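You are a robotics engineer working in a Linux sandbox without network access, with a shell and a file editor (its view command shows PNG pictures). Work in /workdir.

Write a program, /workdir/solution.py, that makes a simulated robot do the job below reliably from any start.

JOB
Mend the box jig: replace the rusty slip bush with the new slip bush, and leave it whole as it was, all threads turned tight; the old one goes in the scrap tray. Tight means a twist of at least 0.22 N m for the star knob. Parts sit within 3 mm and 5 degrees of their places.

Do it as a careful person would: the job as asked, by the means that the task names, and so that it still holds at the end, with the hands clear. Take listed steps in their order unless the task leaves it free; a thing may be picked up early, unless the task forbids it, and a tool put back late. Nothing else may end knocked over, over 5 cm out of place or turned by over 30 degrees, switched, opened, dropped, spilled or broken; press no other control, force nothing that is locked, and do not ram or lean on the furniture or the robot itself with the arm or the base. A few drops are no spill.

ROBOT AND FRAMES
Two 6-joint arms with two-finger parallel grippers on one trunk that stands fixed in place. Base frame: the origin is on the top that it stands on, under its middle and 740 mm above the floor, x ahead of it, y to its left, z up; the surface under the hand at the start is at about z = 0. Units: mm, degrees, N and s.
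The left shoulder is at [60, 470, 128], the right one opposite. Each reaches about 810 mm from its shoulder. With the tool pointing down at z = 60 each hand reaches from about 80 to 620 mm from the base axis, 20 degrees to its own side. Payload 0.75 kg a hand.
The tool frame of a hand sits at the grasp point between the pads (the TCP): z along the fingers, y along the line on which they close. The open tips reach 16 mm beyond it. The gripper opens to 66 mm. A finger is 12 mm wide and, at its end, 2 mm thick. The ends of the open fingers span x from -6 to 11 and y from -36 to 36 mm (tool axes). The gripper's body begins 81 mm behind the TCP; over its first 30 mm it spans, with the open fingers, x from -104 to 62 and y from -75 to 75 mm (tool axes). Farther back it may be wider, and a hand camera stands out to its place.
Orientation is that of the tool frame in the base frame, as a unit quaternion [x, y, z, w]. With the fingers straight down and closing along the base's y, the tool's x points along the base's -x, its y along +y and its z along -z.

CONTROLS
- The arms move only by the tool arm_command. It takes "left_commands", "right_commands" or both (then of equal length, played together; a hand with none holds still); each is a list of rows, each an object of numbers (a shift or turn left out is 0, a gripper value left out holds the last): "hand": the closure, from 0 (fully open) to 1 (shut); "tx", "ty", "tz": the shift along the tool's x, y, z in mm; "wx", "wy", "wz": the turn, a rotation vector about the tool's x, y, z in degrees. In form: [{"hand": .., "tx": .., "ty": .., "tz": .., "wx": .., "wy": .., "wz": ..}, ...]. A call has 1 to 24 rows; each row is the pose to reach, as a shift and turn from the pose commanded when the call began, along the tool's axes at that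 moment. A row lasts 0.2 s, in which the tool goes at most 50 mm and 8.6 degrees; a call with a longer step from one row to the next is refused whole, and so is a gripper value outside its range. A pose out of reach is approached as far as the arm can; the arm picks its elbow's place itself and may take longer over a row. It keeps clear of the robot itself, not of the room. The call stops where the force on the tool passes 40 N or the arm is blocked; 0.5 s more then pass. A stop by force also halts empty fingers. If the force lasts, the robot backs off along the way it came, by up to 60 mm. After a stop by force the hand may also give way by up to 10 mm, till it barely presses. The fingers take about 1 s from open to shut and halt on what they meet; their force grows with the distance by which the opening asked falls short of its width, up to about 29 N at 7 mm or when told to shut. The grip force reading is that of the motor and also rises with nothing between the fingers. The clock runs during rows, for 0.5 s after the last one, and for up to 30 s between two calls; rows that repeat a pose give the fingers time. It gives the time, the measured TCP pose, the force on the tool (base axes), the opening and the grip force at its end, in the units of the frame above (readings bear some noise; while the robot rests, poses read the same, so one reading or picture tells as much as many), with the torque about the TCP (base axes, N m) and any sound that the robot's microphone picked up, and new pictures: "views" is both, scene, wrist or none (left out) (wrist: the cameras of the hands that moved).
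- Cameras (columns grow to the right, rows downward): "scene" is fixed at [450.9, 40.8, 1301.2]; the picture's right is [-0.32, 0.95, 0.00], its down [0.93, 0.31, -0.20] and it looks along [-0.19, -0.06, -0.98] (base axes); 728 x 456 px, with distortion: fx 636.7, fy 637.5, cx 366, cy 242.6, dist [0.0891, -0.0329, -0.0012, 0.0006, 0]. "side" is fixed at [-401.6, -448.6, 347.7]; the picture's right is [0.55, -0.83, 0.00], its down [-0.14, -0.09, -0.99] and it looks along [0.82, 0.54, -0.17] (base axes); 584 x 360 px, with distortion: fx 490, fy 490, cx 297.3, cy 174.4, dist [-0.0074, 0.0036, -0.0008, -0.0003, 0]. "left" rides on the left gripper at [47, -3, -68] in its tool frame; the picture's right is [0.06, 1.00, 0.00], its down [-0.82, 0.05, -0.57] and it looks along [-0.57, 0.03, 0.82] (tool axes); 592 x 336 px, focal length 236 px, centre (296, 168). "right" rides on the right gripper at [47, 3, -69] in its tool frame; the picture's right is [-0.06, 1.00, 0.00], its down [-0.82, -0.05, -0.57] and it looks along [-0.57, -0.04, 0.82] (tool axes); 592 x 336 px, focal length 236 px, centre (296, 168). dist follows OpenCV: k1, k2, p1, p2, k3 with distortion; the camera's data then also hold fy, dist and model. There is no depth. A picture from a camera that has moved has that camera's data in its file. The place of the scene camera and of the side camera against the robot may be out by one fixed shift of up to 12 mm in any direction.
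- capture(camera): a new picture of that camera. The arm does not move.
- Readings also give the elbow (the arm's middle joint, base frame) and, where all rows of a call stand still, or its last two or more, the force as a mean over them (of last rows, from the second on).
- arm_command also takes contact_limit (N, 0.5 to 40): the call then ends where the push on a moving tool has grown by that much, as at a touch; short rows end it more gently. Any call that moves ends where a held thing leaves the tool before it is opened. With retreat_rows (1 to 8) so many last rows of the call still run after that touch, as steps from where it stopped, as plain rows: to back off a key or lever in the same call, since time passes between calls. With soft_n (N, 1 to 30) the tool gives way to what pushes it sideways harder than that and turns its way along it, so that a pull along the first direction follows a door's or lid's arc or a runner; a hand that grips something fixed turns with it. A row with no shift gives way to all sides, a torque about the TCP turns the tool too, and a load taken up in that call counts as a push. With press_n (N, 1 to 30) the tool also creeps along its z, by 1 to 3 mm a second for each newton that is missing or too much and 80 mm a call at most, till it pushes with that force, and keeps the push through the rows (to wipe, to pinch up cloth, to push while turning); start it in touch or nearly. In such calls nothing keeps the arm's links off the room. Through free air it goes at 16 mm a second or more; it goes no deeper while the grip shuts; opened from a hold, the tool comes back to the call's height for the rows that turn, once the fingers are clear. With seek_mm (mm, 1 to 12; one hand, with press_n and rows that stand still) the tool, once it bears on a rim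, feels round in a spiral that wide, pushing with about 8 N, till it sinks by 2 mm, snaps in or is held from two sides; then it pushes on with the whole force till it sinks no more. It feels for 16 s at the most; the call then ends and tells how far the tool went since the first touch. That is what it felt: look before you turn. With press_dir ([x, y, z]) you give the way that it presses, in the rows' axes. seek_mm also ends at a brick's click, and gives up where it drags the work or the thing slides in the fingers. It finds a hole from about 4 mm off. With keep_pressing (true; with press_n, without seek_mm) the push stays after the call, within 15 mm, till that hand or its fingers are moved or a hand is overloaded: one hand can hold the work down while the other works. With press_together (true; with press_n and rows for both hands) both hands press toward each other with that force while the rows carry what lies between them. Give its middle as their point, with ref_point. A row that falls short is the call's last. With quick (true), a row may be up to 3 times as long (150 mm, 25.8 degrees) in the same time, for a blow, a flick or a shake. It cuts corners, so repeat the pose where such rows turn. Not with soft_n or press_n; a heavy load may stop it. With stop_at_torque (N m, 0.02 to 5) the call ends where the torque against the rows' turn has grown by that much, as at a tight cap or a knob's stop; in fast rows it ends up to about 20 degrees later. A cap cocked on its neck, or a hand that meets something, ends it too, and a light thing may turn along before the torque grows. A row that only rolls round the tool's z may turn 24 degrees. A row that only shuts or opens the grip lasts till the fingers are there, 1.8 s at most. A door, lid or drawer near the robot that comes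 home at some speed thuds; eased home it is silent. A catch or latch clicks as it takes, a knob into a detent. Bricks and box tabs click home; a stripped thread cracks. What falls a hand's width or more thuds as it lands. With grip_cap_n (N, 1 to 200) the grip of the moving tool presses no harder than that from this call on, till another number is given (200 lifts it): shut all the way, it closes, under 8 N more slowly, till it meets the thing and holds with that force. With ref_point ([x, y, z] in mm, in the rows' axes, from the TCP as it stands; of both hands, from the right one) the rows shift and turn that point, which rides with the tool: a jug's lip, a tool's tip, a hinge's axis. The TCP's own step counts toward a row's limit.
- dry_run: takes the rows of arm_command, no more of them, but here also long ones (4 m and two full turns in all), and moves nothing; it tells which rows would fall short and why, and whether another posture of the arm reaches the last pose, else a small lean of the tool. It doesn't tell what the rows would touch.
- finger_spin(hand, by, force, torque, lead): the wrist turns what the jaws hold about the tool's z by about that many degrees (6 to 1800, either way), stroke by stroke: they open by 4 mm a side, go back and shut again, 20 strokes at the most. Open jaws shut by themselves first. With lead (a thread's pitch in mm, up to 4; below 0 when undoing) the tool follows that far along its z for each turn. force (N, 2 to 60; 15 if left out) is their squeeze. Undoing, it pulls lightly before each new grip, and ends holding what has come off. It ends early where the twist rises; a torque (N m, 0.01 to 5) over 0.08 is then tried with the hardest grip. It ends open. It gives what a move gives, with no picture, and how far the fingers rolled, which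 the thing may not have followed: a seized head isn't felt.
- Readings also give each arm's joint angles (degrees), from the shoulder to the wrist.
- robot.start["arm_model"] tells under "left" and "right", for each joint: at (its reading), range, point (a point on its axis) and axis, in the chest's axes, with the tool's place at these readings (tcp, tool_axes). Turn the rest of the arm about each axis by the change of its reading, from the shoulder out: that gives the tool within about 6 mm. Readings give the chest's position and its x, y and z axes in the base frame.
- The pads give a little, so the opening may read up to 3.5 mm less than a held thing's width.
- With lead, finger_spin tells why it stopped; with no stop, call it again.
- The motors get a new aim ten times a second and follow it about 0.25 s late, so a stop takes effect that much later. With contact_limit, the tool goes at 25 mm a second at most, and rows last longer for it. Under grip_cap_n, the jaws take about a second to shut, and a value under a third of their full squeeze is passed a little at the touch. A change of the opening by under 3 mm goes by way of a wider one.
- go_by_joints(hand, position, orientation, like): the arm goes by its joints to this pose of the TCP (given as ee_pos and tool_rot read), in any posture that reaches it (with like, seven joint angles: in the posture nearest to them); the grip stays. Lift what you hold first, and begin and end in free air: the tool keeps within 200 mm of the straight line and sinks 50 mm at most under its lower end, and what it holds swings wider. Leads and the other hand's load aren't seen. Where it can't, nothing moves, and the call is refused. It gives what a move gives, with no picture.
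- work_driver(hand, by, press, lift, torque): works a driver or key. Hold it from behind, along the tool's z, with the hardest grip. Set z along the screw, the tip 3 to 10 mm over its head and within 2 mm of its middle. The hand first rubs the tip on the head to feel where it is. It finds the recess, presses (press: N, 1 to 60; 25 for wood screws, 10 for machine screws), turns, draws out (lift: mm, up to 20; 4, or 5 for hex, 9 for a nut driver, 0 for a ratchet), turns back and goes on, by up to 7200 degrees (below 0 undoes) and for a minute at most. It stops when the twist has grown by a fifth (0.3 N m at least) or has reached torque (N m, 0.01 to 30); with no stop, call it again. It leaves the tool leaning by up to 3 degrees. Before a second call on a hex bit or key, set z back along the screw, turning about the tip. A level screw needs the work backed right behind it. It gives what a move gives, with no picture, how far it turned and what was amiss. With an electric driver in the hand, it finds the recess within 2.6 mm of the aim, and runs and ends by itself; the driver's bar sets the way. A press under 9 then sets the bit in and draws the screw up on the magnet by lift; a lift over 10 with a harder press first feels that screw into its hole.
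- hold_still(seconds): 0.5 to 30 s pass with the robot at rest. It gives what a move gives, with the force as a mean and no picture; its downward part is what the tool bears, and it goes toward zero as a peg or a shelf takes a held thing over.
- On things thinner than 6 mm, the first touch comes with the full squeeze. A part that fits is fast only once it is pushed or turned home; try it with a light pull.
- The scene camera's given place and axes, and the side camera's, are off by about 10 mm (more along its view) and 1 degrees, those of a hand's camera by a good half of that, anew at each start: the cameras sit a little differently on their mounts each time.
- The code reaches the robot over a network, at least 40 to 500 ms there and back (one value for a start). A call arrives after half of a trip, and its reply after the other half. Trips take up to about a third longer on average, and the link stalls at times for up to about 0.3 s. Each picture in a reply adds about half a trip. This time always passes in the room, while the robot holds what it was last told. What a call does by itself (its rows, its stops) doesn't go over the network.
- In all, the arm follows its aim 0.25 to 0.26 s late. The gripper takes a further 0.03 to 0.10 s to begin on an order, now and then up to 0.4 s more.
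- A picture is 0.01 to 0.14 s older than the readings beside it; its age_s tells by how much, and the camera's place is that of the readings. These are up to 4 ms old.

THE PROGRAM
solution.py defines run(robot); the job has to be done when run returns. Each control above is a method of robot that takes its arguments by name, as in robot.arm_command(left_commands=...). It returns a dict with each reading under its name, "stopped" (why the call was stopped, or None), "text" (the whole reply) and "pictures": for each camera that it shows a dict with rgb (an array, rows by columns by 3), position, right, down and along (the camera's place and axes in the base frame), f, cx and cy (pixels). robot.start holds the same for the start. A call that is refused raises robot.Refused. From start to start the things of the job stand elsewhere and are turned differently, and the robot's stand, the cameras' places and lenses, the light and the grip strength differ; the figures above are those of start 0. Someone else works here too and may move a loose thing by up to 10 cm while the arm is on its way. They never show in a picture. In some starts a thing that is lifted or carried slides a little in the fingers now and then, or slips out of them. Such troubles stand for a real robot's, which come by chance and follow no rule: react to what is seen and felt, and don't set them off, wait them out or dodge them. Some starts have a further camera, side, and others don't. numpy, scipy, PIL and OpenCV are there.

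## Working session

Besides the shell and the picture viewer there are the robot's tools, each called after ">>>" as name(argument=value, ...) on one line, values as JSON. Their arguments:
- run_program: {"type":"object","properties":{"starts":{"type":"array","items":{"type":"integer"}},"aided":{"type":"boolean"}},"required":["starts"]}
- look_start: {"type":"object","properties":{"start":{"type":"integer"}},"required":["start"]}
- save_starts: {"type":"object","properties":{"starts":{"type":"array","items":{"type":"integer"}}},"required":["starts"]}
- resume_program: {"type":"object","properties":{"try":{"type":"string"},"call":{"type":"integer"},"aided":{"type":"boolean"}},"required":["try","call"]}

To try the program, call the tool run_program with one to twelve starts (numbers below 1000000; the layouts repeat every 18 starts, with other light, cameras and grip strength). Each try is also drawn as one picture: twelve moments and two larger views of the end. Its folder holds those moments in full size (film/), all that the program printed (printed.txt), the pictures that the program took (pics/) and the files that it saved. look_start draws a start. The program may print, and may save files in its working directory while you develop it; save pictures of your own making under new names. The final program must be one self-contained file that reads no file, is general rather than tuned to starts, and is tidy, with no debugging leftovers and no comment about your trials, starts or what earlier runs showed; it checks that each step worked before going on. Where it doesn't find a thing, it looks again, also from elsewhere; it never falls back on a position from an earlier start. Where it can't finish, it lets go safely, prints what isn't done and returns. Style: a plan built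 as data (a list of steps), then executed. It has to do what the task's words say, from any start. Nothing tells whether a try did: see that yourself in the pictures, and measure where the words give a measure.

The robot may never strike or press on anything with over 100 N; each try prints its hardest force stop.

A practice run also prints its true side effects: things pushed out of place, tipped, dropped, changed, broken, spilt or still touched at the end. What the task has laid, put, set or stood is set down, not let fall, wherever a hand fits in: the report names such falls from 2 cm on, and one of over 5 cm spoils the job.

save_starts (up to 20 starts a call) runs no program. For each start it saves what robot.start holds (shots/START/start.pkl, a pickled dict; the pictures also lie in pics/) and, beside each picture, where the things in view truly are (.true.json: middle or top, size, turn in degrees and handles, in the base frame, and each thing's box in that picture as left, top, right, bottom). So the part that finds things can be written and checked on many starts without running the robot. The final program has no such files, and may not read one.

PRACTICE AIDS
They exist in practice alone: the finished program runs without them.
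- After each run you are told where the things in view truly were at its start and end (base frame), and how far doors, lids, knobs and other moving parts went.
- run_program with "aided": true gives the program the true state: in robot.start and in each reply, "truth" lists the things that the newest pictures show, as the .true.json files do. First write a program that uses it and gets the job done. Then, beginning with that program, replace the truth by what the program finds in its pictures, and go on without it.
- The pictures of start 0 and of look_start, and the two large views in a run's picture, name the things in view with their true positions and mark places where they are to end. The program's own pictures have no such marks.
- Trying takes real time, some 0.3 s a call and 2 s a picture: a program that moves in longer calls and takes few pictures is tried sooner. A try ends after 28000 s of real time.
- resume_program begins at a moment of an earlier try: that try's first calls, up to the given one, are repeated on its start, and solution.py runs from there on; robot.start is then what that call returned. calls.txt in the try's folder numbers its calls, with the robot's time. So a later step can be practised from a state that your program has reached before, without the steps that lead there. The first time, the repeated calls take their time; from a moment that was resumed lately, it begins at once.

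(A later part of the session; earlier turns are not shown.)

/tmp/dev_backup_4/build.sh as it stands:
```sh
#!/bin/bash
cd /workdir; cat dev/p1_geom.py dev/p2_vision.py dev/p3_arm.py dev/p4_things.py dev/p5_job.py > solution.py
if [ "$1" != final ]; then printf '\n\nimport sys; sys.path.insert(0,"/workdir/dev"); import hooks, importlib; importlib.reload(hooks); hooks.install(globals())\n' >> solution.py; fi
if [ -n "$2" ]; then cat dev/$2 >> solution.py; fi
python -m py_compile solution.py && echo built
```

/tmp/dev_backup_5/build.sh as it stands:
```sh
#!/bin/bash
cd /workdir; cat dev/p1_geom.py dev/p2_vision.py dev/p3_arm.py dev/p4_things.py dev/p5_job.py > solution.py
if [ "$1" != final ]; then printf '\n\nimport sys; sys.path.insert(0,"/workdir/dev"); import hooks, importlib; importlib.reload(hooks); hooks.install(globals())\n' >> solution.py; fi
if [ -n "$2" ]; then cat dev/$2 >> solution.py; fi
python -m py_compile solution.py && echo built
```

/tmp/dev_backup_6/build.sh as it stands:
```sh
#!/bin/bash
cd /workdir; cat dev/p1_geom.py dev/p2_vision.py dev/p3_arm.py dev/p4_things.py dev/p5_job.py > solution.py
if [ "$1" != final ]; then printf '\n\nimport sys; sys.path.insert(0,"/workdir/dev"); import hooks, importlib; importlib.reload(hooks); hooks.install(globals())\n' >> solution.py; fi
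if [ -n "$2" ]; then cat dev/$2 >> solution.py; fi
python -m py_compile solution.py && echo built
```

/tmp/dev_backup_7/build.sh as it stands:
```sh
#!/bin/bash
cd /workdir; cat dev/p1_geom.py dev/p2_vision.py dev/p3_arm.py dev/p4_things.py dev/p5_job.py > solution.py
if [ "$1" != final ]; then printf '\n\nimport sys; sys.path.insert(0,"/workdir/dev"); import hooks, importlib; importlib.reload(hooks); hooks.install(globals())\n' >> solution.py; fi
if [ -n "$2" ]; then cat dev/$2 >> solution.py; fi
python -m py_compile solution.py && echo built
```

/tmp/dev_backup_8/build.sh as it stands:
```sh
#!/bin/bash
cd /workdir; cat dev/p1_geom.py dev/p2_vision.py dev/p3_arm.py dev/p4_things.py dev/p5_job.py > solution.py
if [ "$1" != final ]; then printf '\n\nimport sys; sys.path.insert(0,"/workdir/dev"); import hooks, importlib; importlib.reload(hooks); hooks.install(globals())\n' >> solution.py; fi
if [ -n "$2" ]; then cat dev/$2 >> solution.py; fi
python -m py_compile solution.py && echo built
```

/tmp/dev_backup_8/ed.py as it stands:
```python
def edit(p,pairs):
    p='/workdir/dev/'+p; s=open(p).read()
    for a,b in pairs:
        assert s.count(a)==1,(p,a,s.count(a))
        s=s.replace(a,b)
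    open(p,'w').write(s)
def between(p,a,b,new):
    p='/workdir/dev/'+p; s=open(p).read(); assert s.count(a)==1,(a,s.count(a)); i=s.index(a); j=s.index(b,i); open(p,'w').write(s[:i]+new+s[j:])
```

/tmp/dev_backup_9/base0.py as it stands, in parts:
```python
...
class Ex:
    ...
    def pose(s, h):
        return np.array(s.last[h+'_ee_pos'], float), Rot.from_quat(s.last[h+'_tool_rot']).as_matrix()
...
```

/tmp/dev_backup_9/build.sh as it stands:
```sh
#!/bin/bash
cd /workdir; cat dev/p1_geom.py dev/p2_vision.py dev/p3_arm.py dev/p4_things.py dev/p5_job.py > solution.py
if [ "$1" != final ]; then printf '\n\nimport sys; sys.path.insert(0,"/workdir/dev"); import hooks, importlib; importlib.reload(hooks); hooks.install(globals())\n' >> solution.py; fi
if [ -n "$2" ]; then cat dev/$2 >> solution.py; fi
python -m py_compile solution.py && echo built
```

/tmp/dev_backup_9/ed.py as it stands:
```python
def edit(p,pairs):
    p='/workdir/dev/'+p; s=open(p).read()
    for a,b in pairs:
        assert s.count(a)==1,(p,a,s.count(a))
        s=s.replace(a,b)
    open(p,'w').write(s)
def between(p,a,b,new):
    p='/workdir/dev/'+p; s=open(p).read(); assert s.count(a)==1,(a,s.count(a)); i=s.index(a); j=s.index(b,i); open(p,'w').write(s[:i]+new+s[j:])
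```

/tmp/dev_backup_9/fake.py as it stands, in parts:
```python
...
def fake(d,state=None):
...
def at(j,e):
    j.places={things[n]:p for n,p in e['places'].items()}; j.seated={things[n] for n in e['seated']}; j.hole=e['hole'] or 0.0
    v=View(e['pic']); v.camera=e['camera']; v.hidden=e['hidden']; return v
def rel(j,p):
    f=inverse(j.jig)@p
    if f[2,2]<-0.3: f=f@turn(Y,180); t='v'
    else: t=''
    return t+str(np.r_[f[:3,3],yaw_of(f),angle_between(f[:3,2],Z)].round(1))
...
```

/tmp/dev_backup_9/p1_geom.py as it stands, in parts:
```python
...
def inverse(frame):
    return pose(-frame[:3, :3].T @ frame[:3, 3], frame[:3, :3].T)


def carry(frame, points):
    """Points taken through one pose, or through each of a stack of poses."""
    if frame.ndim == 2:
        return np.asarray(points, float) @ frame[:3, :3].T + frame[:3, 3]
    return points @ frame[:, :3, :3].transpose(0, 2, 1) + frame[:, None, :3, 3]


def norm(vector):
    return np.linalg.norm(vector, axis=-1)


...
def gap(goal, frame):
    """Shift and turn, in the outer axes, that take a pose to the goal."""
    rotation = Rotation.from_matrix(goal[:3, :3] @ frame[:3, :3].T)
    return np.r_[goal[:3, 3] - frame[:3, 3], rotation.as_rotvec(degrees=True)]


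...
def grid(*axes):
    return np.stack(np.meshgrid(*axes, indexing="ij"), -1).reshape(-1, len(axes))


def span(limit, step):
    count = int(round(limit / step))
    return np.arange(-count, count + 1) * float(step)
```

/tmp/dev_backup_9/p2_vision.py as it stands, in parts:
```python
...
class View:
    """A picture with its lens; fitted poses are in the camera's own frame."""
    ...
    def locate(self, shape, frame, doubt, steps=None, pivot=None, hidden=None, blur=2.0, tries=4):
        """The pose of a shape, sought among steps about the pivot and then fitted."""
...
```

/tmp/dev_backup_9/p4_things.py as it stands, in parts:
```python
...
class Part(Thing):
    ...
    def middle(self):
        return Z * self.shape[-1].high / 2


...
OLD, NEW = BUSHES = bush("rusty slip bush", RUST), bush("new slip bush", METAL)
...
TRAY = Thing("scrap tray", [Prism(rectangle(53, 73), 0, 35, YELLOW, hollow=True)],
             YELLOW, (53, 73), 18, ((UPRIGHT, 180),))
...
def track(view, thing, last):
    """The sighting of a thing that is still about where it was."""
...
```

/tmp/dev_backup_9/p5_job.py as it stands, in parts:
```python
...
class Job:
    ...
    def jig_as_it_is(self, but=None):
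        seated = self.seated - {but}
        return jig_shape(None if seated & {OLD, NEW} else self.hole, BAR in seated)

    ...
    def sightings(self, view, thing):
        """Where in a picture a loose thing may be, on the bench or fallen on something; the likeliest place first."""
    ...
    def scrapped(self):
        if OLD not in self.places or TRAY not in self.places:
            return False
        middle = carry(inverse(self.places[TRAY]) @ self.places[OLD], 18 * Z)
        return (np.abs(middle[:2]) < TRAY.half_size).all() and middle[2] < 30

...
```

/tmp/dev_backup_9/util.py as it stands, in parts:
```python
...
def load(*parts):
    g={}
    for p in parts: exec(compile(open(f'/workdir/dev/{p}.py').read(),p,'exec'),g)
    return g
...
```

```bash
cd /workdir && cp /tmp/final_052.py solution.py; for s in 3031 3036 3023; do echo == $s; grep -n -i -E "tray" runs/054_start$s/dbg.txt | cut -c1-220 | head -14; done; cat dev/fake.py
```

```text
== 3031
9:  search scrap tray ((0.92,[-28.6 270.   -8.    0.1   0.1]))
267:  sight scrap tray 
269:    track scrap tray (0.91,[-28.3 271.5  -2.   -0.3   0.1])
290:  sight scrap tray 
292:    track scrap tray (0.84,[-28.7 272.   -3.   -0.2   0.1])
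== 3036
9:  search scrap tray ((0.88,[-30.8 267.9  -2.2  -0.2   0.4]))
244:  sight scrap tray 
248:    track scrap tray (0.91,[-32.2 271.9  -4.    0.6   0.3])
268:  sight scrap tray 
270:    track scrap tray (0.91,[-32.1 271.1  -3.7   0.4   0.4])
== 3023
9:  search scrap tray ((0.87,[-29.6 271.   -7.3   0.2   0.1]))
226:  sight scrap tray 
228:    track scrap tray (0.70,[-27.3 269.9  -3.1   0.2   0.4])
248:  sight scrap tray 
250:    track scrap tray (0.70,[-27.6 270.5  -3.3   0.1   0.7])
import sys,re; sys.path.insert(0,'/workdir/dev')
from util import *
g=load('p1_geom','p2_vision','p3_arm','p4_things','p5_job'); globals().update({k:v for k,v in g.items() if not k.startswith('__')})
things={t.name:t for t in (OLD,NEW,BAR,KNOB,TRAY)}
class FR:
    class Refused(Exception): pass
def fake(d,state=None):
    d=d if d.startswith('/') else '/workdir/runs/'+d
    fs=sorted(glob.glob(d+'/state_*.pkl'),key=lambda f:int(f[:-4].split('_')[-1]))
    st=pickle.load(open(fs[-1] if state is None else f'{d}/state_{state}.pkl','rb'))
    s=int(d.split('start')[-1]); r=FR(); r.start=dict(pickle.load(open('/workdir/shots/0/start.pkl','rb'))); r.start.update(st['start'])
    j=Job(r); j.__dict__.update(st['plain'])
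    for a,x in zip(j.arms,st['arms']): a.__dict__.update(x)
    j.arm=j.arms[st['arm']]; j.bench.__dict__.update(st['bench'])
    j.places={things[n]:p for n,p in st['places'].items()}; j.seated={things[n] for n in st['seated']}; j.K=st['K']
    return j
def at(j,e):
    j.places={things[n]:p for n,p in e['places'].items()}; j.seated={things[n] for n in e['seated']}; j.hole=e['hole'] or 0.0
    v=View(e['pic']); v.camera=e['camera']; v.hidden=e['hidden']; return v
def rel(j,p):
    f=inverse(j.jig)@p
    if f[2,2]<-0.3: f=f@turn(Y,180); t='v'
    else: t=''
    return t+str(np.r_[f[:3,3],yaw_of(f),angle_between(f[:3,2],Z)].round(1))
def truth(j,e,thing):
    t=[t for t in e['truth'] or [] if t['name']==thing.name and 'centre' in t]
    return (np.array(t[0]['centre'])-j.K,t[0]['tilt']) if t else None
```

```bash
cd /workdir/dev && cat > t27.py <<'E'
from fake import *
import json
d='/workdir/runs/054_start3031'
j=fake(d); L=pickle.load(open(d+'/log.pkl','rb'))
# find the entries around the tray
idx=[i for i,e in enumerate(L) if 'rusty slip bush' in e['places'] and 'scrap tray' in e['places'] and norm(e['camera'][:2,3]-e['places']['scrap tray'][:2,3])<90]
print(idx)
e=L[idx[-1]]
v=at(j,e); p=e['pic']
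axes=np.array([p[n] for n in ('right','down','along')]).T
raw=pose(p['position'],Rotation.from_matrix(axes).as_matrix())
corr=inverse(raw)@e['camera']
for name in ('139','140','143','150','152'):
    pj=json.load(open(f'/workdir/runs/053_start3031/pics/{name}_right.json'))
    pj['rgb']=cv2.imread(f'/workdir/runs/053_start3031/pics/{name}_right.png')[...,::-1]
    w=View(pj); w.camera=w.camera@corr; w.hidden=e['hidden'] if name>'145' else L[idx[0]]['hidden']
    t=track(w,TRAY,j.places[TRAY]); print(name,'track',round(t.merit,2),rel(j,t.place),[ (round(s.merit,2),rel(j,s.place)) for s in j.sightings(w,TRAY)])
    if name>'145':
        t=track(w,OLD,j.places[OLD]); print('   old',round(t.merit,2),rel(j,t.place),[ (round(s.merit,2),rel(j,s.place)) for s in j.sightings(w,OLD)])
E
python t27.py
```

```text
[23, 24, 25, 26, 27]
139 track 0.81 [-28.9 270.1  -2.9  -0.1   0.1] [(np.float64(0.13), '[-50.1 285.4  -0.  -90.2   0. ]')]
140 track 0.81 [-29.  270.2  -2.9  -0.2   0.1] [(np.float64(0.13), '[-50.1 285.5  -0.  -90.2   0. ]')]
143 track 0.66 [-28.7 268.9   0.1  -0.2   0.1] [(np.float64(0.21), '[-48.7 251.1   0.  -90.1   0. ]')]
150 track 0.8 [-28.6 271.2  -2.8  -0.1   0.1] [(np.float64(0.32), '[ -7.9 252.    0.  -90.1   0. ]')]
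   old 0.46 [-44.7 231.7   4.8 -83.3   0. ] [(np.float64(0.74), '[-43.8 226.1   7.2  -2.    9.4]'), (np.float64(0.49), '[-44.7 231.7   4.6  -5.1   0. ]'), (np.float64(0.01), '[ -24.8  142.7   11.7 -158.8   90. ]'), (np.float64(0.0), '[ -1.4 143.4  11.  174.5  90. ]')]
152 track 0.82 [-28.8 271.3  -3.   -0.2   0.1] [(np.float64(0.32), '[-50.4 252.2  -0.1 -90.2   0.1]')]
   old 0.53 [-44.9 231.8   5.  -82.    0. ] [(np.float64(0.71), '[-44.5 226.    8.8  -1.2   9.7]'), (np.float64(0.4), '[-44.9 231.9   4.8  -7.6   0. ]'), (np.float64(0.0), '[-28.9 144.   12.   -4.   90. ]'), (np.float64(0.0), '[-18.4 142.9  11.1 -11.3  90.1]')]
```

```bash
cd /workdir && sed -n 214,252p runs/054_start3023/dbg.txt | cut -c1-200; ls runs/054_start3023/*.pkl; grep -n "def tray_places" -A8 dev/p5_job.py
```

```text
          pic 20 #102
          learn [ 0.13  0.05 -0.03 -0.03 -0.11  0.07] (0.91, 286) sd [0.42 0.28 0.33 0.19 0.29 0.23]
          fit see_grip (0.73, 74)
        => held [-12.86  -0.06  30.3    0.38 -35.5   -0.19] at [ -0.5 -31.5  75.9 -74.6   1. ]
    => True
  carry_over ([-29.6 271.    4.    0.2   0. ],[-29.5 241.    4.    0.2   0. ],[-29.7 301.    4.    0.2   0. ],[-44.5 236.    4.    0.2   0. ]..) 80 
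    travel v[-44.8 298.9 116.1 -89.9  35.5] 
      move v[-93.6 -37.8 127.9 -74.7  36.5] v[-112.8  232.5  116.1  -89.9   35.5] v[-44.8 298.9 116.1 -89.9  35.5] pace=25 => #103 r v[-44.2 298.1 109.9 -90.2  34.6] op 22.7 F[-2.6, -7.8, -2.1] Tz -0.
    see_grip  
      pic 21 #104
      fit see_grip (0.77, 77)
    => held [-12.04  -0.24  29.36   0.63 -35.09  -0.09] at [-44.4 304.9  78.9 -89.9   0.7]
  sight scrap tray 
    pic 22 #105
    track scrap tray (0.70,[-27.3 269.9  -3.1   0.2   0.4])
  => True [-27.3 269.9  -3.1   0.2   0.4]
  set_down ([-27.3 269.9   4.    0.2   0. ],[-27.2 239.9   4.    0.2   0. ],[-27.4 299.9   4.    0.2   0. ],[-42.2 234.9   4.    0.2   0. ]..) 
    carry_over ([-27.3 269.9   4.    0.2   0. ],[-27.2 239.9   4.    0.2   0. ],[-27.4 299.9   4.    0.2   0. ],[-42.2 234.9   4.    0.2   0. ]..) 35 
      travel v[-42.5 297.8  69.9 -89.6  35.1] 
        move v[-42.5 297.8  69.9 -89.6  35.1] pace=25 => #106 r v[-42.8 296.4  60.3 -89.8  34.2] op 22.7 F[-2.9, -6.0, -1.1] Tz -0.01
      see_grip  
        pic 23 #107
        fit see_grip (0.78, 79)
      => held [-12.47  -0.34  29.84   0.72 -35.26  -0.04] at [-42.9 302.8  28.6 -89.8   1.1]
    lower [-42.5 304.9   4.  -89.8   0. ] 
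      move v[-42.5 297.8  43.6 -89.5  35.3] pace=10 free=True => #108 r v[-42.8 296.1  37.  -89.8  34.3] op 22.7 F[0.5, 1.9, 1.2] Tz 0.03
      move v[-42.5 297.8  32.6 -89.5  35.3] pace=2.50 free=False => #109 r v[-41.6 300.1  35.1 -90.   36. ] op 22.7 F[0.6, 2.7, 11.6] Tz 0.05
    let_go 45 
      set_fingers 36.70  => #111 r v[-41.7 299.9  35.7 -89.7  36. ] op 36.7 F[-2.6, -4.1, -1.3] Tz -0.03
      move v[-41.7 299.9  80.7 -89.7  36. ] pace=10 => #112 r v[-42.7 299.8  86.5 -89.6  36.3] op 36.7 F[0.4, 0.3, -3.2] Tz -0.03
    sight rusty slip bush 
      pic 24 #113
      track rusty slip bush (0.68,[-41.8 307.9   3.7 -93.7   0.1])
    => True [-41.8 307.9   3.7 -93.7   0.1]
  sight scrap tray 
    pic 25 #114
    track scrap tray (0.70,[-27.6 270.5  -3.3   0.1   0.7])
  => True [-27.6 270.5  -3.3   0.1   0.7]
STATE 7 after call 114 real 309 cpu 34 clock 236.7
runs/054_start3023/log.pkl
runs/054_start3023/state_0_0.pkl
runs/054_start3023/state_10_174.pkl
runs/054_start3023/state_11_230.pkl
runs/054_start3023/state_1_5.pkl
runs/054_start3023/state_2_12.pkl
runs/054_start3023/state_3_68.pkl
runs/054_start3023/state_4_76.pkl
runs/054_start3023/state_5_92.pkl
runs/054_start3023/state_6_95.pkl
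runs/054_start3023/state_7_114.pkl
runs/054_start3023/state_8_135.pkl
runs/054_start3023/state_9_155.pkl
630:    def tray_places(self):
631-        if TRAY not in self.places:
632-            self.find(TRAY)
633-        tray = shift(*self.places[TRAY][:2, 3], 4) @ turn(Z, yaw_of(self.places[TRAY]))
634-        spots = [tray @ shift(x, y) for x, y in ((0, 0), (0, -30), (0, 30), (-15, -35), (-15, 35))]
635-        return laid(OLD, spots, posture(self.place_of(OLD)), yaw_of(tray))
636-
637-    def scrapped(self):
638-        if OLD not in self.places or TRAY not in self.places:
```

```bash
cd /workdir/dev && python - <<'E'
from ed import *
edit('p5_job.py',[("and middle[2] < 30","and middle[2] < 38")])
E
cat > t28.py <<'E'
from fake import *
import json
d='/workdir/runs/054_start3023'
j=fake(d,'7_114'); L=pickle.load(open(d+'/log.pkl','rb'))
arm=j.arms[0]
R='/workdir/runs/052_start3023/pics/'
def rawcam(p):
    axes=np.array([p[n] for n in ('right','down','along')]).T
    return pose(p['position'],Rotation.from_matrix(axes).as_matrix())
es=[e for e in L[3:] if e['pic']['rgb'].shape[1]==592]
j.places.pop(NEW,None); j.lost_at=carry(j.jig,(60,0,0))*(1,1,0)
full=[e for e in es if e['hidden'].mean()>0][0]['hidden']
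for name in sys.argv[1:]:
    pj=json.load(open(R+name+'_right.json')); pj['rgb']=cv2.imread(R+name+'_right.png')[...,::-1]
    w=View(pj); e=min(es,key=lambda e:norm(gap(rawcam(e['pic']),w.camera)))
    w.camera=w.camera@inverse(rawcam(e['pic']))@e['camera']
    w.hidden=cv2.dilate(cv2.morphologyEx((cv2.GaussianBlur(w.rgb,(0,0),2).max(-1)<75).astype(np.uint8)*(np.arange(336)>110)[:,None].astype(np.uint8),cv2.MORPH_OPEN,np.ones((5,5))),np.ones((7,7),np.uint8))
    fit=w.locate(j.jig_as_it_is(),inverse(w.camera)@j.jig,(6,6,6,1.5,1.5,1.5),grid(span(15,3),span(15,3),span(8,4),[0],[0],[0]),pose(),w.hidden,blur=2.5)
    if fit.support>0.66 and fit.count>110: w.camera=j.jig@inverse(fit.pose)
    s=j.sightings(w,NEW)
    print(name,round(fit.support,2),fit.count,[(round(float(x.merit),2),rel(j,x.place)) for x in s[:2]])
E
python t28.py 182 185 189 193 199 203 208 212 217 220 225 229 232 237 240 245 328 331 334
```

```text
182 0.92 472 [(0.36, 'v[126.9  -8.5  35.3  -0.2   0.1]'), (0.22, '[-10.2  11.4  74.    4.9  89.9]')]
185 0.95 463 [(0.39, '[152.8 -14.6  12.7 -14.6  90.2]'), (0.15, '[-10.1  13.5  74.1   0.3  90. ]')]
189 0.85 543 [(0.46, '[121.8 -31.2  12.3  72.9  90. ]'), (0.22, '[-41.7  35.6  21.9 167.5  90. ]')]
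193 0.83 307 [(0.43, '[151.3  -8.2  12.  169.3  90. ]'), (0.18, '[17.8 12.4 61.9 -0.7  0. ]')]
199 0.94 231 [(0.46, '[151.6 -10.2  12.  166.8  90. ]'), (0.16, 'v[18.1 51.7 98.3 -2.5  0.1]')]
203 0.0 0 [(0.39, '[140.5 -20.8  15.4 -16.7  90.1]'), (0.29, '[ 150.   -49.7   11.6 -103.2   89.9]')]
208 0.61 23 [(0.52, '[141.5 -16.3  11.8 -13.8  90.1]'), (0.29, '[142.6  26.8  11.7  78.1  90. ]')]
212 0.84 315 [(0.39, '[116.2  -1.2  12.4 -64.   90. ]'), (0.18, '[18.2 12.  62.  -0.8  0.1]')]
217 0.95 233 [(0.49, '[151.6 -10.2  12.  166.8  90. ]'), (0.19, '[  -8.3    0.9   76.  -115.5   90.1]')]
220 0.83 399 [(0.57, '[149.3 -11.4  12.  166.8  90. ]'), (0.33, '[ 26.5  18.1  72.  158.9  90. ]')]
225 0.0 0 [(0.23, '[ 142.2   26.    13.6 -116.2   89.9]'), (0.23, 'v[116.   -9.   35.5   3.7   0.1]')]
229 0.97 36 [(0.53, '[141.4 -16.3  11.1 -13.1  90.1]'), (0.33, '[132.7  33.7  11.6 104.1  90. ]')]
232 0.85 321 [(0.4, '[117.5  -0.1  12.5 176.3  90. ]'), (0.18, '[18.1 11.9 62.  -0.7  0.1]')]
237 0.96 231 [(0.46, '[151.6 -10.2  12.  166.8  90. ]'), (0.21, 'v[18.1 51.2 98.4 -3.7  0.1]')]
240 0.83 372 [(0.59, '[147.8 -13.1  12.  164.3  90. ]'), (0.39, '[ 26.5  18.5  72.  -51.4  90. ]')]
245 0.0 0 [(0.42, '[140.6 -20.7  14.3 -16.1  90.1]'), (0.26, '[ 130.7   -6.3   11.5 -129.7   90. ]')]
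328 1.0 35 [(0.51, '[142.  -15.9  11.1 -15.1  90.1]'), (0.29, '[143.1  26.8  11.8  81.7  90. ]')]
331 0.88 309 [(0.41, '[151.2  -9.2  11.5  -8.   90.1]'), (0.21, '[18.2 12.4 61.7  3.4  0.1]')]
334 0.0 0 [(0.34, '[143.5 -21.3  16.8  -9.9  90.1]'), (0.18, '[145.4 -29.7  12.  -69.7  90. ]')]
```

```bash
cd /workdir && dev/build.sh final && diff /tmp/final_052.py solution.py; awk 'length>120' solution.py | wc -l; md5sum solution.py; tail -32 solution.py; rm -rf /tmp/dev_backup_10; cp -r dev /tmp/dev_backup_10
```

```text
built
1873c1873
<         return (np.abs(middle[:2]) < TRAY.half_size).all() and middle[2] < 30
---
>         return (np.abs(middle[:2]) < TRAY.half_size).all() and middle[2] < 38
0
a50871726739590b9ae13f9ebfbb78dd  solution.py
                self.lower(lifted(place, -surface(self.hold.part.shape, place)[:, 2].min()))
                self.let_go()
        for arm in self.arms:
            with suppress(*MISHAPS):
                self.park(arm)


Step = namedtuple("Step", "aim skill arguments")
PLAN = [
    Step("find the jig and the tray", Job.survey, ()),
    Step("find the new bush", Job.find, (NEW,)),
    Step("undo the star knob", Job.undo_knob, ()),
    Step("set the star knob aside", Job.set_aside, (KNOB,)),
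    Step("set the keeper bar aside", Job.set_aside, (BAR,)),
    Step("find the rusty bush", Job.find_rusty, ()),
    Step("put the rusty bush in the scrap tray", Job.scrap, ()),
    Step("fit the new bush", Job.fit, (NEW,)),
    Step("put the keeper bar back", Job.fit, (BAR,)),
    Step("start the star knob on its thread", Job.start_knob, ()),
    Step("turn the star knob tight", Job.tighten, ()),
    Step("take the hands clear", Job.finish, ()),
]


def run(robot):
    job = Job(robot)
    for number, step in enumerate(PLAN):
        if not job.attempt(step):
            job.withdraw()
            print("Not done: " + "; ".join(step.aim for step in PLAN[number:]) + ".")
            return
    print("The jig is mended.")
```

>>> run_program(starts=[540000,540001,540002,540003,540004,540005,540006,540007,540008,540009,540010,540011])

```text
start 540000: the program ran to its end; ended at 523 s after 238 calls; force stops 0; side effects: none; picture: runs/055_start540000/film.png
truly, at the start (base frame, mm): slip bush middle [322.0, -48.0, 62.0], turned -90.0 degrees; slip bush middle [322.0, -88.0, 62.0], turned -90.0 degrees; new slip bush middle [251.0, -80.0, 18.0], turned -9.0 degrees; slip bush middle [322.0, -192.0, 62.0], turned -90.0 degrees; keeper bar middle [322.0, -120.0, 85.0], turned -90.0 degrees; star knob middle [322.0, -120.0, 102.0], turned -90.0 degrees; rusty slip bush middle [322.0, -152.0, 62.0], turned -90.0 degrees; scrap tray top [292.0, 150.0, 4.0], turned -90.0 degrees; leaflet middle [515.0, -175.0, 133.0], turned -104.0 degrees; scrap tray middle [292.0, 150.0, 18.0], turned -90.0 degrees
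truly, at the end (base frame, mm): slip bush middle [322.0, -48.0, 62.0], turned -90.0 degrees; slip bush middle [322.0, -88.0, 62.0], turned -90.0 degrees; new slip bush middle [322.0, -152.0, 62.0], turned 32.0 degrees; slip bush middle [322.0, -192.0, 62.0], turned -90.0 degrees; keeper bar middle [322.0, -120.0, 85.0], turned -90.0 degrees; star knob middle [322.0, -120.0, 102.0], turned -180.0 degrees; rusty slip bush middle [294.0, 125.0, 22.0], turned -164.0 degrees; scrap tray top [292.0, 150.0, 4.0], turned -90.0 degrees; dust cap middle [304.0, 535.0, 9.0], turned 0.0 degrees; dust cap middle [366.0, 535.0, 9.0], turned 0.0 degrees; dust cap middle [242.0, 535.0, 9.0], turned 0.0 degrees; dust cap middle [428.0, 535.0, 9.0], turned 0.0 degrees; cream clamp block middle [257.0, 644.0, 8.0], turned -90.0 degrees; cream clamp block middle [423.0, 644.0, 8.0], turned -90.0 degrees; brown clamp block middle [257.0, 698.0, 12.0], turned -90.0 degrees; brown clamp block middle [423.0, 698.0, 12.0], turned -90.0 degrees
The jig is mended.

start 540001: the program ran to its end; ended at 554 s after 236 calls; force stops 0; side effects: none; picture: runs/055_start540001/film.png
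truly, at the start (base frame, mm): slip bush middle [222.0, 102.0, 62.0], turned -90.0 degrees; slip bush middle [222.0, 62.0, 62.0], turned -90.0 degrees; new slip bush middle [148.0, -261.0, 18.0], turned 105.0 degrees; slip bush middle [222.0, -42.0, 62.0], turned -90.0 degrees; keeper bar middle [222.0, 30.0, 85.0], turned -90.0 degrees; star knob middle [222.0, 30.0, 102.0], turned -90.0 degrees; rusty slip bush middle [222.0, -2.0, 62.0], turned -90.0 degrees; scrap tray top [192.0, 300.0, 4.0], turned -90.0 degrees; leaflet middle [450.0, -80.0, 133.0], turned -98.0 degrees; scrap tray middle [192.0, 300.0, 18.0], turned -90.0 degrees
truly, at the end (base frame, mm): slip bush middle [222.0, 102.0, 62.0], turned -90.0 degrees; slip bush middle [222.0, 62.0, 62.0], turned -90.0 degrees; new slip bush middle [222.0, -2.0, 62.0], turned 94.0 degrees; slip bush middle [222.0, -42.0, 62.0], turned -90.0 degrees; keeper bar middle [222.0, 31.0, 85.0], turned -90.0 degrees; star knob middle [222.0, 30.0, 102.0], turned 108.0 degrees; rusty slip bush middle [193.0, 298.0, 22.0], turned -74.0 degrees; scrap tray top [192.0, 300.0, 4.0], turned -90.0 degrees; dust cap middle [328.0, 685.0, 9.0], turned 0.0 degrees; dust cap middle [266.0, 685.0, 9.0], turned 0.0 degrees; scrap tray middle [192.0, 300.0, 18.0], turned -90.0 degrees; cream clamp block middle [323.0, 794.0, 8.0], turned -90.0 degrees; cream clamp block middle [157.0, 794.0, 8.0], turned -90.0 degrees; brown clamp block middle [323.0, 848.0, 12.0], turned -90.0 degrees
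The jig is mended.

start 540002: the program ran to its end; ended at 510 s after 242 calls; force stops 0; side effects: none; picture: runs/055_start540002/film.png
truly, at the start (base frame, mm): slip bush middle [222.0, 2.0, 62.0], turned -90.0 degrees; slip bush middle [222.0, -38.0, 62.0], turned -90.0 degrees; new slip bush middle [215.0, -360.0, 18.0], turned 78.0 degrees; slip bush middle [222.0, -142.0, 62.0], turned -90.0 degrees; keeper bar middle [222.0, -70.0, 85.0], turned -90.0 degrees; star knob middle [222.0, -70.0, 102.0], turned -90.0 degrees; rusty slip bush middle [222.0, -102.0, 62.0], turned -90.0 degrees; scrap tray top [192.0, 200.0, 4.0], turned -90.0 degrees; leaflet middle [433.0, -165.0, 133.0], turned -75.0 degrees; scrap tray middle [192.0, 200.0, 18.0], turned -90.0 degrees
truly, at the end (base frame, mm): slip bush middle [222.0, 2.0, 62.0], turned -90.0 degrees; slip bush middle [222.0, -38.0, 62.0], turned -90.0 degrees; new slip bush middle [222.0, -102.0, 62.0], turned 42.0 degrees; slip bush middle [222.0, -142.0, 62.0], turned -90.0 degrees; keeper bar middle [222.0, -70.0, 85.0], turned -90.0 degrees; star knob middle [222.0, -70.0, 102.0], turned 176.0 degrees; rusty slip bush middle [192.0, 197.0, 22.0], turned -75.0 degrees; scrap tray top [192.0, 200.0, 4.0], turned -90.0 degrees; dust cap middle [204.0, 585.0, 9.0], turned 0.0 degrees; dust cap middle [142.0, 585.0, 9.0], turned 0.0 degrees; leaflet middle [433.0, -165.0, 133.0], turned -75.0 degrees; scrap tray middle [192.0, 200.0, 18.0], turned -90.0 degrees
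The jig is mended.

start 540003: the program ran to its end; ended at 588 s after 263 calls; force stops 0; side effects: none; picture: runs/055_start540003/film.png
truly, at the start (base frame, mm): slip bush middle [322.0, -48.0, 62.0], turned -90.0 degrees; slip bush middle [322.0, -88.0, 62.0], turned -90.0 degrees; new slip bush middle [303.0, -440.0, 12.0], turned 1.0 degrees; slip bush middle [322.0, -192.0, 62.0], turned -90.0 degrees; keeper bar middle [322.0, -120.0, 85.0], turned -90.0 degrees; star knob middle [322.0, -120.0, 102.0], turned -90.0 degrees; rusty slip bush middle [322.0, -152.0, 62.0], turned -90.0 degrees; scrap tray top [292.0, 150.0, 4.0], turned -90.0 degrees; dust cap middle [366.0, 535.0, 9.0], turned 0.0 degrees; dust cap middle [428.0, 535.0, 9.0], turned 0.0 degrees; dust cap middle [304.0, 535.0, 9.0], turned 0.0 degrees; dust cap middle [242.0, 535.0, 9.0], turned 0.0 degrees; cream clamp block middle [423.0, 644.0, 8.0], turned -90.0 degrees; cream clamp block middle [257.0, 644.0, 8.0], turned -90.0 degrees; brown clamp block middle [423.0, 698.0, 12.0], turned -90.0 degrees; brown clamp block middle [257.0, 698.0, 12.0], turned -90.0 degrees
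truly, at the end (base frame, mm): slip bush middle [322.0, -48.0, 62.0], turned -90.0 degrees; slip bush middle [322.0, -88.0, 62.0], turned -90.0 degrees; new slip bush middle [322.0, -152.0, 62.0], turned -12.0 degrees; slip bush middle [322.0, -192.0, 62.0], turned -90.0 degrees; keeper bar middle [322.0, -120.0, 85.0], turned -90.0 degrees; star knob middle [322.0, -120.0, 102.0], turned 175.0 degrees; rusty slip bush middle [286.0, 118.0, 22.0], turned -135.0 degrees; scrap tray top [292.0, 150.0, 4.0], turned -90.0 degrees; dust cap middle [304.0, 535.0, 9.0], turned 0.0 degrees; dust cap middle [366.0, 535.0, 9.0], turned 0.0 degrees; dust cap middle [242.0, 535.0, 9.0], turned 0.0 degrees; dust cap middle [428.0, 535.0, 9.0], turned 0.0 degrees; cream clamp block middle [257.0, 644.0, 8.0], turned -90.0 degrees; cream clamp block middle [423.0, 644.0, 8.0], turned -90.0 degrees; brown clamp block middle [257.0, 698.0, 12.0], turned -90.0 degrees; brown clamp block middle [423.0, 698.0, 12.0], turned -90.0 degrees
The jig is mended.

start 540004: the program ran to its end; ended at 600 s after 252 calls; force stops 0; side effects: none; picture: runs/055_start540004/film.png
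truly, at the start (base frame, mm): slip bush middle [322.0, 52.0, 62.0], turned -90.0 degrees; slip bush middle [322.0, 12.0, 62.0], turned -90.0 degrees; new slip bush middle [212.0, -228.0, 18.0], turned 19.0 degrees; slip bush middle [322.0, -92.0, 62.0], turned -90.0 degrees; keeper bar middle [322.0, -20.0, 85.0], turned -90.0 degrees; star knob middle [322.0, -20.0, 102.0], turned -90.0 degrees; rusty slip bush middle [322.0, -52.0, 62.0], turned -90.0 degrees; scrap tray top [292.0, 250.0, 4.0], turned -90.0 degrees; leaflet middle [535.0, 26.0, 133.0], turned -75.0 degrees; scrap tray middle [292.0, 250.0, 18.0], turned -90.0 degrees
truly, at the end (base frame, mm): slip bush middle [322.0, 52.0, 62.0], turned -90.0 degrees; slip bush middle [322.0, 12.0, 62.0], turned -90.0 degrees; new slip bush middle [322.0, -52.0, 62.0], turned 26.0 degrees; slip bush middle [322.0, -92.0, 62.0], turned -90.0 degrees; keeper bar middle [322.0, -20.0, 85.0], turned -90.0 degrees; star knob middle [322.0, -20.0, 102.0], turned 178.0 degrees; rusty slip bush middle [293.0, 246.0, 22.0], turned -61.0 degrees; scrap tray top [293.0, 249.0, 4.0], turned -90.0 degrees; scrap tray middle [293.0, 249.0, 18.0], turned -90.0 degrees
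The jig is mended.

start 540005: the program ran to its end; ended at 616 s after 250 calls; force stops 0; side effects: none; picture: runs/055_start540005/film.png
truly, at the start (base frame, mm): slip bush middle [272.0, 2.0, 62.0], turned -90.0 degrees; slip bush middle [272.0, -38.0, 62.0], turned -90.0 degrees; new slip bush middle [285.0, -215.0, 18.0], turned 98.0 degrees; slip bush middle [272.0, -142.0, 62.0], turned -90.0 degrees; keeper bar middle [272.0, -70.0, 85.0], turned -90.0 degrees; star knob middle [272.0, -70.0, 102.0], turned -90.0 degrees; rusty slip bush middle [272.0, -102.0, 62.0], turned -90.0 degrees; scrap tray top [242.0, 200.0, 4.0], turned -90.0 degrees; scrap tray middle [242.0, 200.0, 18.0], turned -90.0 degrees; leaflet middle [526.0, -80.0, 133.0], turned -91.0 degrees
truly, at the end (base frame, mm): slip bush middle [272.0, 2.0, 62.0], turned -90.0 degrees; slip bush middle [272.0, -38.0, 62.0], turned -90.0 degrees; new slip bush middle [272.0, -102.0, 62.0], turned 72.0 degrees; slip bush middle [272.0, -142.0, 62.0], turned -90.0 degrees; keeper bar middle [272.0, -71.0, 85.0], turned -90.0 degrees; star knob middle [272.0, -70.0, 102.0], turned 30.0 degrees; rusty slip bush middle [242.0, 200.0, 22.0], turned -134.0 degrees; scrap tray top [243.0, 201.0, 4.0], turned -90.0 degrees; dust cap middle [316.0, 585.0, 9.0], turned 0.0 degrees; dust cap middle [378.0, 585.0, 9.0], turned 0.0 degrees; dust cap middle [254.0, 585.0, 9.0], turned 0.0 degrees; dust cap middle [192.0, 585.0, 9.0], turned 0.0 degrees; cream clamp block middle [373.0, 694.0, 8.0], turned -90.0 degrees; cream clamp block middle [207.0, 694.0, 8.0], turned -90.0 degrees; brown clamp block middle [373.0, 748.0, 12.0], turned -90.0 degrees; brown clamp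 block middle [207.0, 748.0, 12.0], turned -90.0 degrees
The jig is mended.

start 540006: the program ran to its end; ended at 522 s after 247 calls; force stops 0; side effects: none; picture: runs/055_start540006/film.png
truly, at the start (base frame, mm): slip bush middle [322.0, 102.0, 62.0], turned -90.0 degrees; slip bush middle [322.0, 62.0, 62.0], turned -90.0 degrees; new slip bush middle [278.0, -141.0, 18.0], turned -56.0 degrees; slip bush middle [322.0, -42.0, 62.0], turned -90.0 degrees; keeper bar middle [322.0, 30.0, 85.0], turned -90.0 degrees; star knob middle [322.0, 30.0, 102.0], turned -90.0 degrees; rusty slip bush middle [322.0, -2.0, 62.0], turned -90.0 degrees; scrap tray top [292.0, 300.0, 4.0], turned -90.0 degrees; scrap tray middle [292.0, 300.0, 18.0], turned -90.0 degrees; leaflet middle [569.0, 12.0, 133.0], turned -92.0 degrees
truly, at the end (base frame, mm): slip bush middle [322.0, 102.0, 62.0], turned -90.0 degrees; slip bush middle [322.0, 62.0, 62.0], turned -90.0 degrees; new slip bush middle [322.0, -2.0, 62.0], turned -42.0 degrees; slip bush middle [322.0, -42.0, 62.0], turned -90.0 degrees; keeper bar middle [322.0, 30.0, 85.0], turned -90.0 degrees; star knob middle [322.0, 30.0, 102.0], turned 91.0 degrees; rusty slip bush middle [293.0, 299.0, 22.0], turned -59.0 degrees; scrap tray top [292.0, 300.0, 4.0], turned -90.0 degrees; dust cap middle [304.0, 685.0, 9.0], turned 0.0 degrees; dust cap middle [366.0, 685.0, 9.0], turned 0.0 degrees; scrap tray middle [292.0, 300.0, 18.0], turned -90.0 degrees; dust cap middle [242.0, 685.0, 9.0], turned 0.0 degrees; dust cap middle [428.0, 685.0, 9.0], turned 0.0 degrees; cream clamp block middle [257.0, 794.0, 8.0], turned -90.0 degrees; cream clamp block middle [423.0, 794.0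, 8.0], turned -90.0 degrees
The jig is mended.

start 540007: the program ran to its end; ended at 588 s after 251 calls; force stops 0; side effects: none; picture: runs/055_start540007/film.png
truly, at the start (base frame, mm): slip bush middle [222.0, 2.0, 62.0], turned -90.0 degrees; slip bush middle [222.0, -38.0, 62.0], turned -90.0 degrees; new slip bush middle [153.0, -177.0, 18.0], turned -126.0 degrees; slip bush middle [222.0, -142.0, 62.0], turned -90.0 degrees; keeper bar middle [222.0, -70.0, 85.0], turned -90.0 degrees; star knob middle [222.0, -70.0, 102.0], turned -90.0 degrees; rusty slip bush middle [222.0, -102.0, 62.0], turned -90.0 degrees; scrap tray top [192.0, 200.0, 4.0], turned -90.0 degrees; leaflet middle [440.0, -29.0, 133.0], turned -106.0 degrees; scrap tray middle [192.0, 200.0, 18.0], turned -90.0 degrees
truly, at the end (base frame, mm): slip bush middle [222.0, 2.0, 62.0], turned -90.0 degrees; slip bush middle [222.0, -38.0, 62.0], turned -90.0 degrees; new slip bush middle [222.0, -102.0, 62.0], turned -92.0 degrees; slip bush middle [222.0, -142.0, 62.0], turned -90.0 degrees; keeper bar middle [222.0, -71.0, 85.0], turned -90.0 degrees; star knob middle [222.0, -70.0, 102.0], turned 177.0 degrees; rusty slip bush middle [191.0, 198.0, 22.0], turned -76.0 degrees; scrap tray top [192.0, 199.0, 4.0], turned -90.0 degrees; dust cap middle [328.0, 585.0, 9.0], turned 0.0 degrees; dust cap middle [266.0, 585.0, 9.0], turned 0.0 degrees; dust cap middle [204.0, 585.0, 9.0], turned 0.0 degrees; dust cap middle [142.0, 585.0, 9.0], turned 0.0 degrees; cream clamp block middle [323.0, 694.0, 8.0], turned -90.0 degrees; brown clamp block middle [323.0, 748.0, 12.0], turned -90.0 degrees; cream clamp block middle [157.0, 694.0, 8.0], turned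 -90.0 degrees; black clamp block middle [323.0, 802.0, 9.0], turned -90.0 degrees
The jig is mended.

start 540008: the program ran to its end; ended at 568 s after 243 calls; force stops 0; side effects: none; picture: runs/055_start540008/film.png
truly, at the start (base frame, mm): slip bush middle [222.0, 52.0, 62.0], turned -90.0 degrees; slip bush middle [222.0, 12.0, 62.0], turned -90.0 degrees; new slip bush middle [151.0, -139.0, 18.0], turned -33.0 degrees; slip bush middle [222.0, -92.0, 62.0], turned -90.0 degrees; keeper bar middle [222.0, -20.0, 85.0], turned -90.0 degrees; star knob middle [222.0, -20.0, 102.0], turned -90.0 degrees; rusty slip bush middle [222.0, -52.0, 62.0], turned -90.0 degrees; scrap tray top [192.0, 250.0, 4.0], turned -90.0 degrees; leaflet middle [424.0, 15.0, 133.0], turned -92.0 degrees; scrap tray middle [192.0, 250.0, 18.0], turned -90.0 degrees
truly, at the end (base frame, mm): slip bush middle [222.0, 52.0, 62.0], turned -90.0 degrees; slip bush middle [222.0, 12.0, 62.0], turned -90.0 degrees; new slip bush middle [222.0, -52.0, 62.0], turned -28.0 degrees; slip bush middle [222.0, -92.0, 62.0], turned -90.0 degrees; keeper bar middle [221.0, -21.0, 85.0], turned -90.0 degrees; star knob middle [222.0, -20.0, 102.0], turned 176.0 degrees; rusty slip bush middle [192.0, 252.0, 22.0], turned -74.0 degrees; scrap tray top [192.0, 250.0, 4.0], turned -90.0 degrees; dust cap middle [328.0, 635.0, 9.0], turned 0.0 degrees; dust cap middle [266.0, 635.0, 9.0], turned 0.0 degrees; dust cap middle [204.0, 635.0, 9.0], turned 0.0 degrees; dust cap middle [142.0, 635.0, 9.0], turned 0.0 degrees; scrap tray middle [192.0, 250.0, 18.0], turned -90.0 degrees; cream clamp block middle [323.0, 744.0, 8.0], turned -90.0 degrees; cream clamp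 block middle [157.0, 744.0, 8.0], turned -90.0 degrees; brown clamp block middle [323.0, 798.0, 12.0], turned -90.0 degrees
The jig is mended.

start 540009: the program ran to its end; ended at 595 s after 244 calls; force stops 0; side effects: none; picture: runs/055_start540009/film.png
truly, at the start (base frame, mm): slip bush middle [172.0, 52.0, 62.0], turned -90.0 degrees; slip bush middle [172.0, 12.0, 62.0], turned -90.0 degrees; new slip bush middle [123.0, -164.0, 18.0], turned -71.0 degrees; slip bush middle [172.0, -92.0, 62.0], turned -90.0 degrees; keeper bar middle [172.0, -20.0, 85.0], turned -90.0 degrees; star knob middle [172.0, -20.0, 102.0], turned -90.0 degrees; rusty slip bush middle [172.0, -52.0, 62.0], turned -90.0 degrees; scrap tray top [142.0, 250.0, 4.0], turned -90.0 degrees; leaflet middle [388.0, -158.0, 133.0], turned -79.0 degrees; scrap tray middle [142.0, 250.0, 18.0], turned -90.0 degrees
truly, at the end (base frame, mm): slip bush middle [172.0, 52.0, 62.0], turned -90.0 degrees; slip bush middle [172.0, 12.0, 62.0], turned -90.0 degrees; new slip bush middle [172.0, -52.0, 62.0], turned -74.0 degrees; slip bush middle [172.0, -92.0, 62.0], turned -90.0 degrees; keeper bar middle [171.0, -21.0, 85.0], turned -90.0 degrees; star knob middle [172.0, -20.0, 102.0], turned 160.0 degrees; rusty slip bush middle [143.0, 247.0, 22.0], turned -90.0 degrees; scrap tray top [142.0, 250.0, 4.0], turned -90.0 degrees; dust cap middle [278.0, 635.0, 9.0], turned 0.0 degrees; dust cap middle [216.0, 635.0, 9.0], turned 0.0 degrees; dust cap middle [154.0, 635.0, 9.0], turned 0.0 degrees; cream clamp block middle [273.0, 744.0, 8.0], turned -90.0 degrees; leaflet middle [388.0, -158.0, 133.0], turned -79.0 degrees; brown clamp block middle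 [273.0, 798.0, 12.0], turned -90.0 degrees; scrap tray middle [142.0, 250.0, 18.0], turned -90.0 degrees; cream clamp block middle [107.0, 744.0, 8.0], turned -90.0 degrees
The jig is mended.

start 540010: the program ran to its end; ended at 581 s after 263 calls; force stops 0; side effects: none; picture: runs/055_start540010/film.png
truly, at the start (base frame, mm): slip bush middle [322.0, 52.0, 62.0], turned -90.0 degrees; slip bush middle [322.0, 12.0, 62.0], turned -90.0 degrees; new slip bush middle [156.0, -207.0, 18.0], turned 101.0 degrees; slip bush middle [322.0, -92.0, 62.0], turned -90.0 degrees; keeper bar middle [322.0, -20.0, 85.0], turned -90.0 degrees; star knob middle [322.0, -20.0, 102.0], turned -90.0 degrees; rusty slip bush middle [322.0, -52.0, 62.0], turned -90.0 degrees; scrap tray top [292.0, 250.0, 4.0], turned -90.0 degrees; scrap tray middle [292.0, 250.0, 18.0], turned -90.0 degrees; leaflet middle [570.0, -104.0, 133.0], turned -97.0 degrees
truly, at the end (base frame, mm): slip bush middle [322.0, 52.0, 62.0], turned -90.0 degrees; slip bush middle [322.0, 12.0, 62.0], turned -90.0 degrees; new slip bush middle [322.0, -52.0, 62.0], turned 84.0 degrees; slip bush middle [322.0, -92.0, 62.0], turned -90.0 degrees; keeper bar middle [322.0, -21.0, 85.0], turned -90.0 degrees; star knob middle [322.0, -20.0, 102.0], turned -40.0 degrees; rusty slip bush middle [294.0, 248.0, 22.0], turned -61.0 degrees; scrap tray top [292.0, 250.0, 4.0], turned -90.0 degrees; dust cap middle [304.0, 635.0, 9.0], turned 0.0 degrees; dust cap middle [366.0, 635.0, 9.0], turned 0.0 degrees; dust cap middle [242.0, 635.0, 9.0], turned 0.0 degrees; scrap tray middle [292.0, 250.0, 18.0], turned -90.0 degrees; cream clamp block middle [257.0, 744.0,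 8.0], turned -90.0 degrees; cream clamp block middle [423.0, 744.0, 8.0], turned -90.0 degrees; brown clamp block middle [257.0, 798.0, 12.0], turned -90.0 degrees; brown clamp block middle [423.0, 798.0, 12.0], turned -90.0 degrees
The jig is mended.

start 540011: the program ran to its end; ended at 519 s after 229 calls; force stops 0; side effects: none; picture: runs/055_start540011/film.png
truly, at the start (base frame, mm): slip bush middle [322.0, 2.0, 62.0], turned -90.0 degrees; slip bush middle [322.0, -38.0, 62.0], turned -90.0 degrees; new slip bush middle [169.0, -103.0, 18.0], turned -125.0 degrees; slip bush middle [322.0, -142.0, 62.0], turned -90.0 degrees; keeper bar middle [322.0, -70.0, 85.0], turned -90.0 degrees; star knob middle [322.0, -70.0, 102.0], turned -90.0 degrees; rusty slip bush middle [322.0, -102.0, 62.0], turned -90.0 degrees; scrap tray top [292.0, 200.0, 4.0], turned -90.0 degrees; leaflet middle [533.0, -85.0, 133.0], turned -83.0 degrees; scrap tray middle [292.0, 200.0, 18.0], turned -90.0 degrees
truly, at the end (base frame, mm): slip bush middle [322.0, 2.0, 62.0], turned -90.0 degrees; slip bush middle [322.0, -38.0, 62.0], turned -90.0 degrees; new slip bush middle [322.0, -102.0, 62.0], turned -142.0 degrees; slip bush middle [322.0, -142.0, 62.0], turned -90.0 degrees; keeper bar middle [322.0, -70.0, 85.0], turned -90.0 degrees; star knob middle [322.0, -70.0, 102.0], turned 176.0 degrees; rusty slip bush middle [293.0, 203.0, 22.0], turned -135.0 degrees; scrap tray top [292.0, 200.0, 4.0], turned -90.0 degrees; dust cap middle [428.0, 585.0, 9.0], turned 0.0 degrees; scrap tray middle [292.0, 200.0, 18.0], turned -90.0 degrees
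The jig is mended.
```

```bash
cd /workdir && for s in 3031 3028 3036 3023; do echo == $s; awk '/STATE 10/{f=1} f' runs/054_start$s/dbg.txt | grep -E "roll " | sed -E 's/.*roll ([-0-9.]+).*Tz ([-0-9.]+).*/\1:\2/' | tr '\n' ' ' | cut -c1-400; echo; done; grep -l -i -E "crack|thud" runs/054_*/dbg.txt; grep -h -i -E "sound|heard|crack|thud|click" runs/054_*/dbg.txt | head -5; cat runs/055_*/printed.txt | sort | uniq -c; md5sum solution.py runs/055_start540011/solution.py
```

```text
== 3031
288.95:0.04 288.20:0.03 287.73:0.01 288.45:0.05 289.41:0.04 288.46:0.04 288.55:-0.16 4:0.23 4:0.24 4:0.36 4:0.35 4:0.45 4:0.46 

== 3028
289.12:0.01 288.73:0.02 288.15:0.03 290.56:0.04 289.44:0.06 289.97:0.04 288.78:-0.19 4:0.24 4:0.24 4:0.31 4:0.33 4:0.37 4:0.4 

== 3036
287.67:0.04 289.47:0.06 288.80:0.07 288.56:0.06 288.81:0.04 288.78:0.04 288.22:-0.11 4:0.16 4:0.16 4:0.24 4:0.26 4:0.33 4:0.35 4:0.41 4:0.45 

== 3023
287.03:0.06 287.10:0.03 289.03:0.04 288.03:0.06 289.33:0.03 288.61:0.04 287.71:-0.18 4:0.18 4:0.21 4:0.27 4:0.32 4:0.34 4:0.43 4:0.43 

     12 The jig is mended.
a50871726739590b9ae13f9ebfbb78dd  solution.py
a50871726739590b9ae13f9ebfbb78dd  runs/055_start540011/solution.py
```

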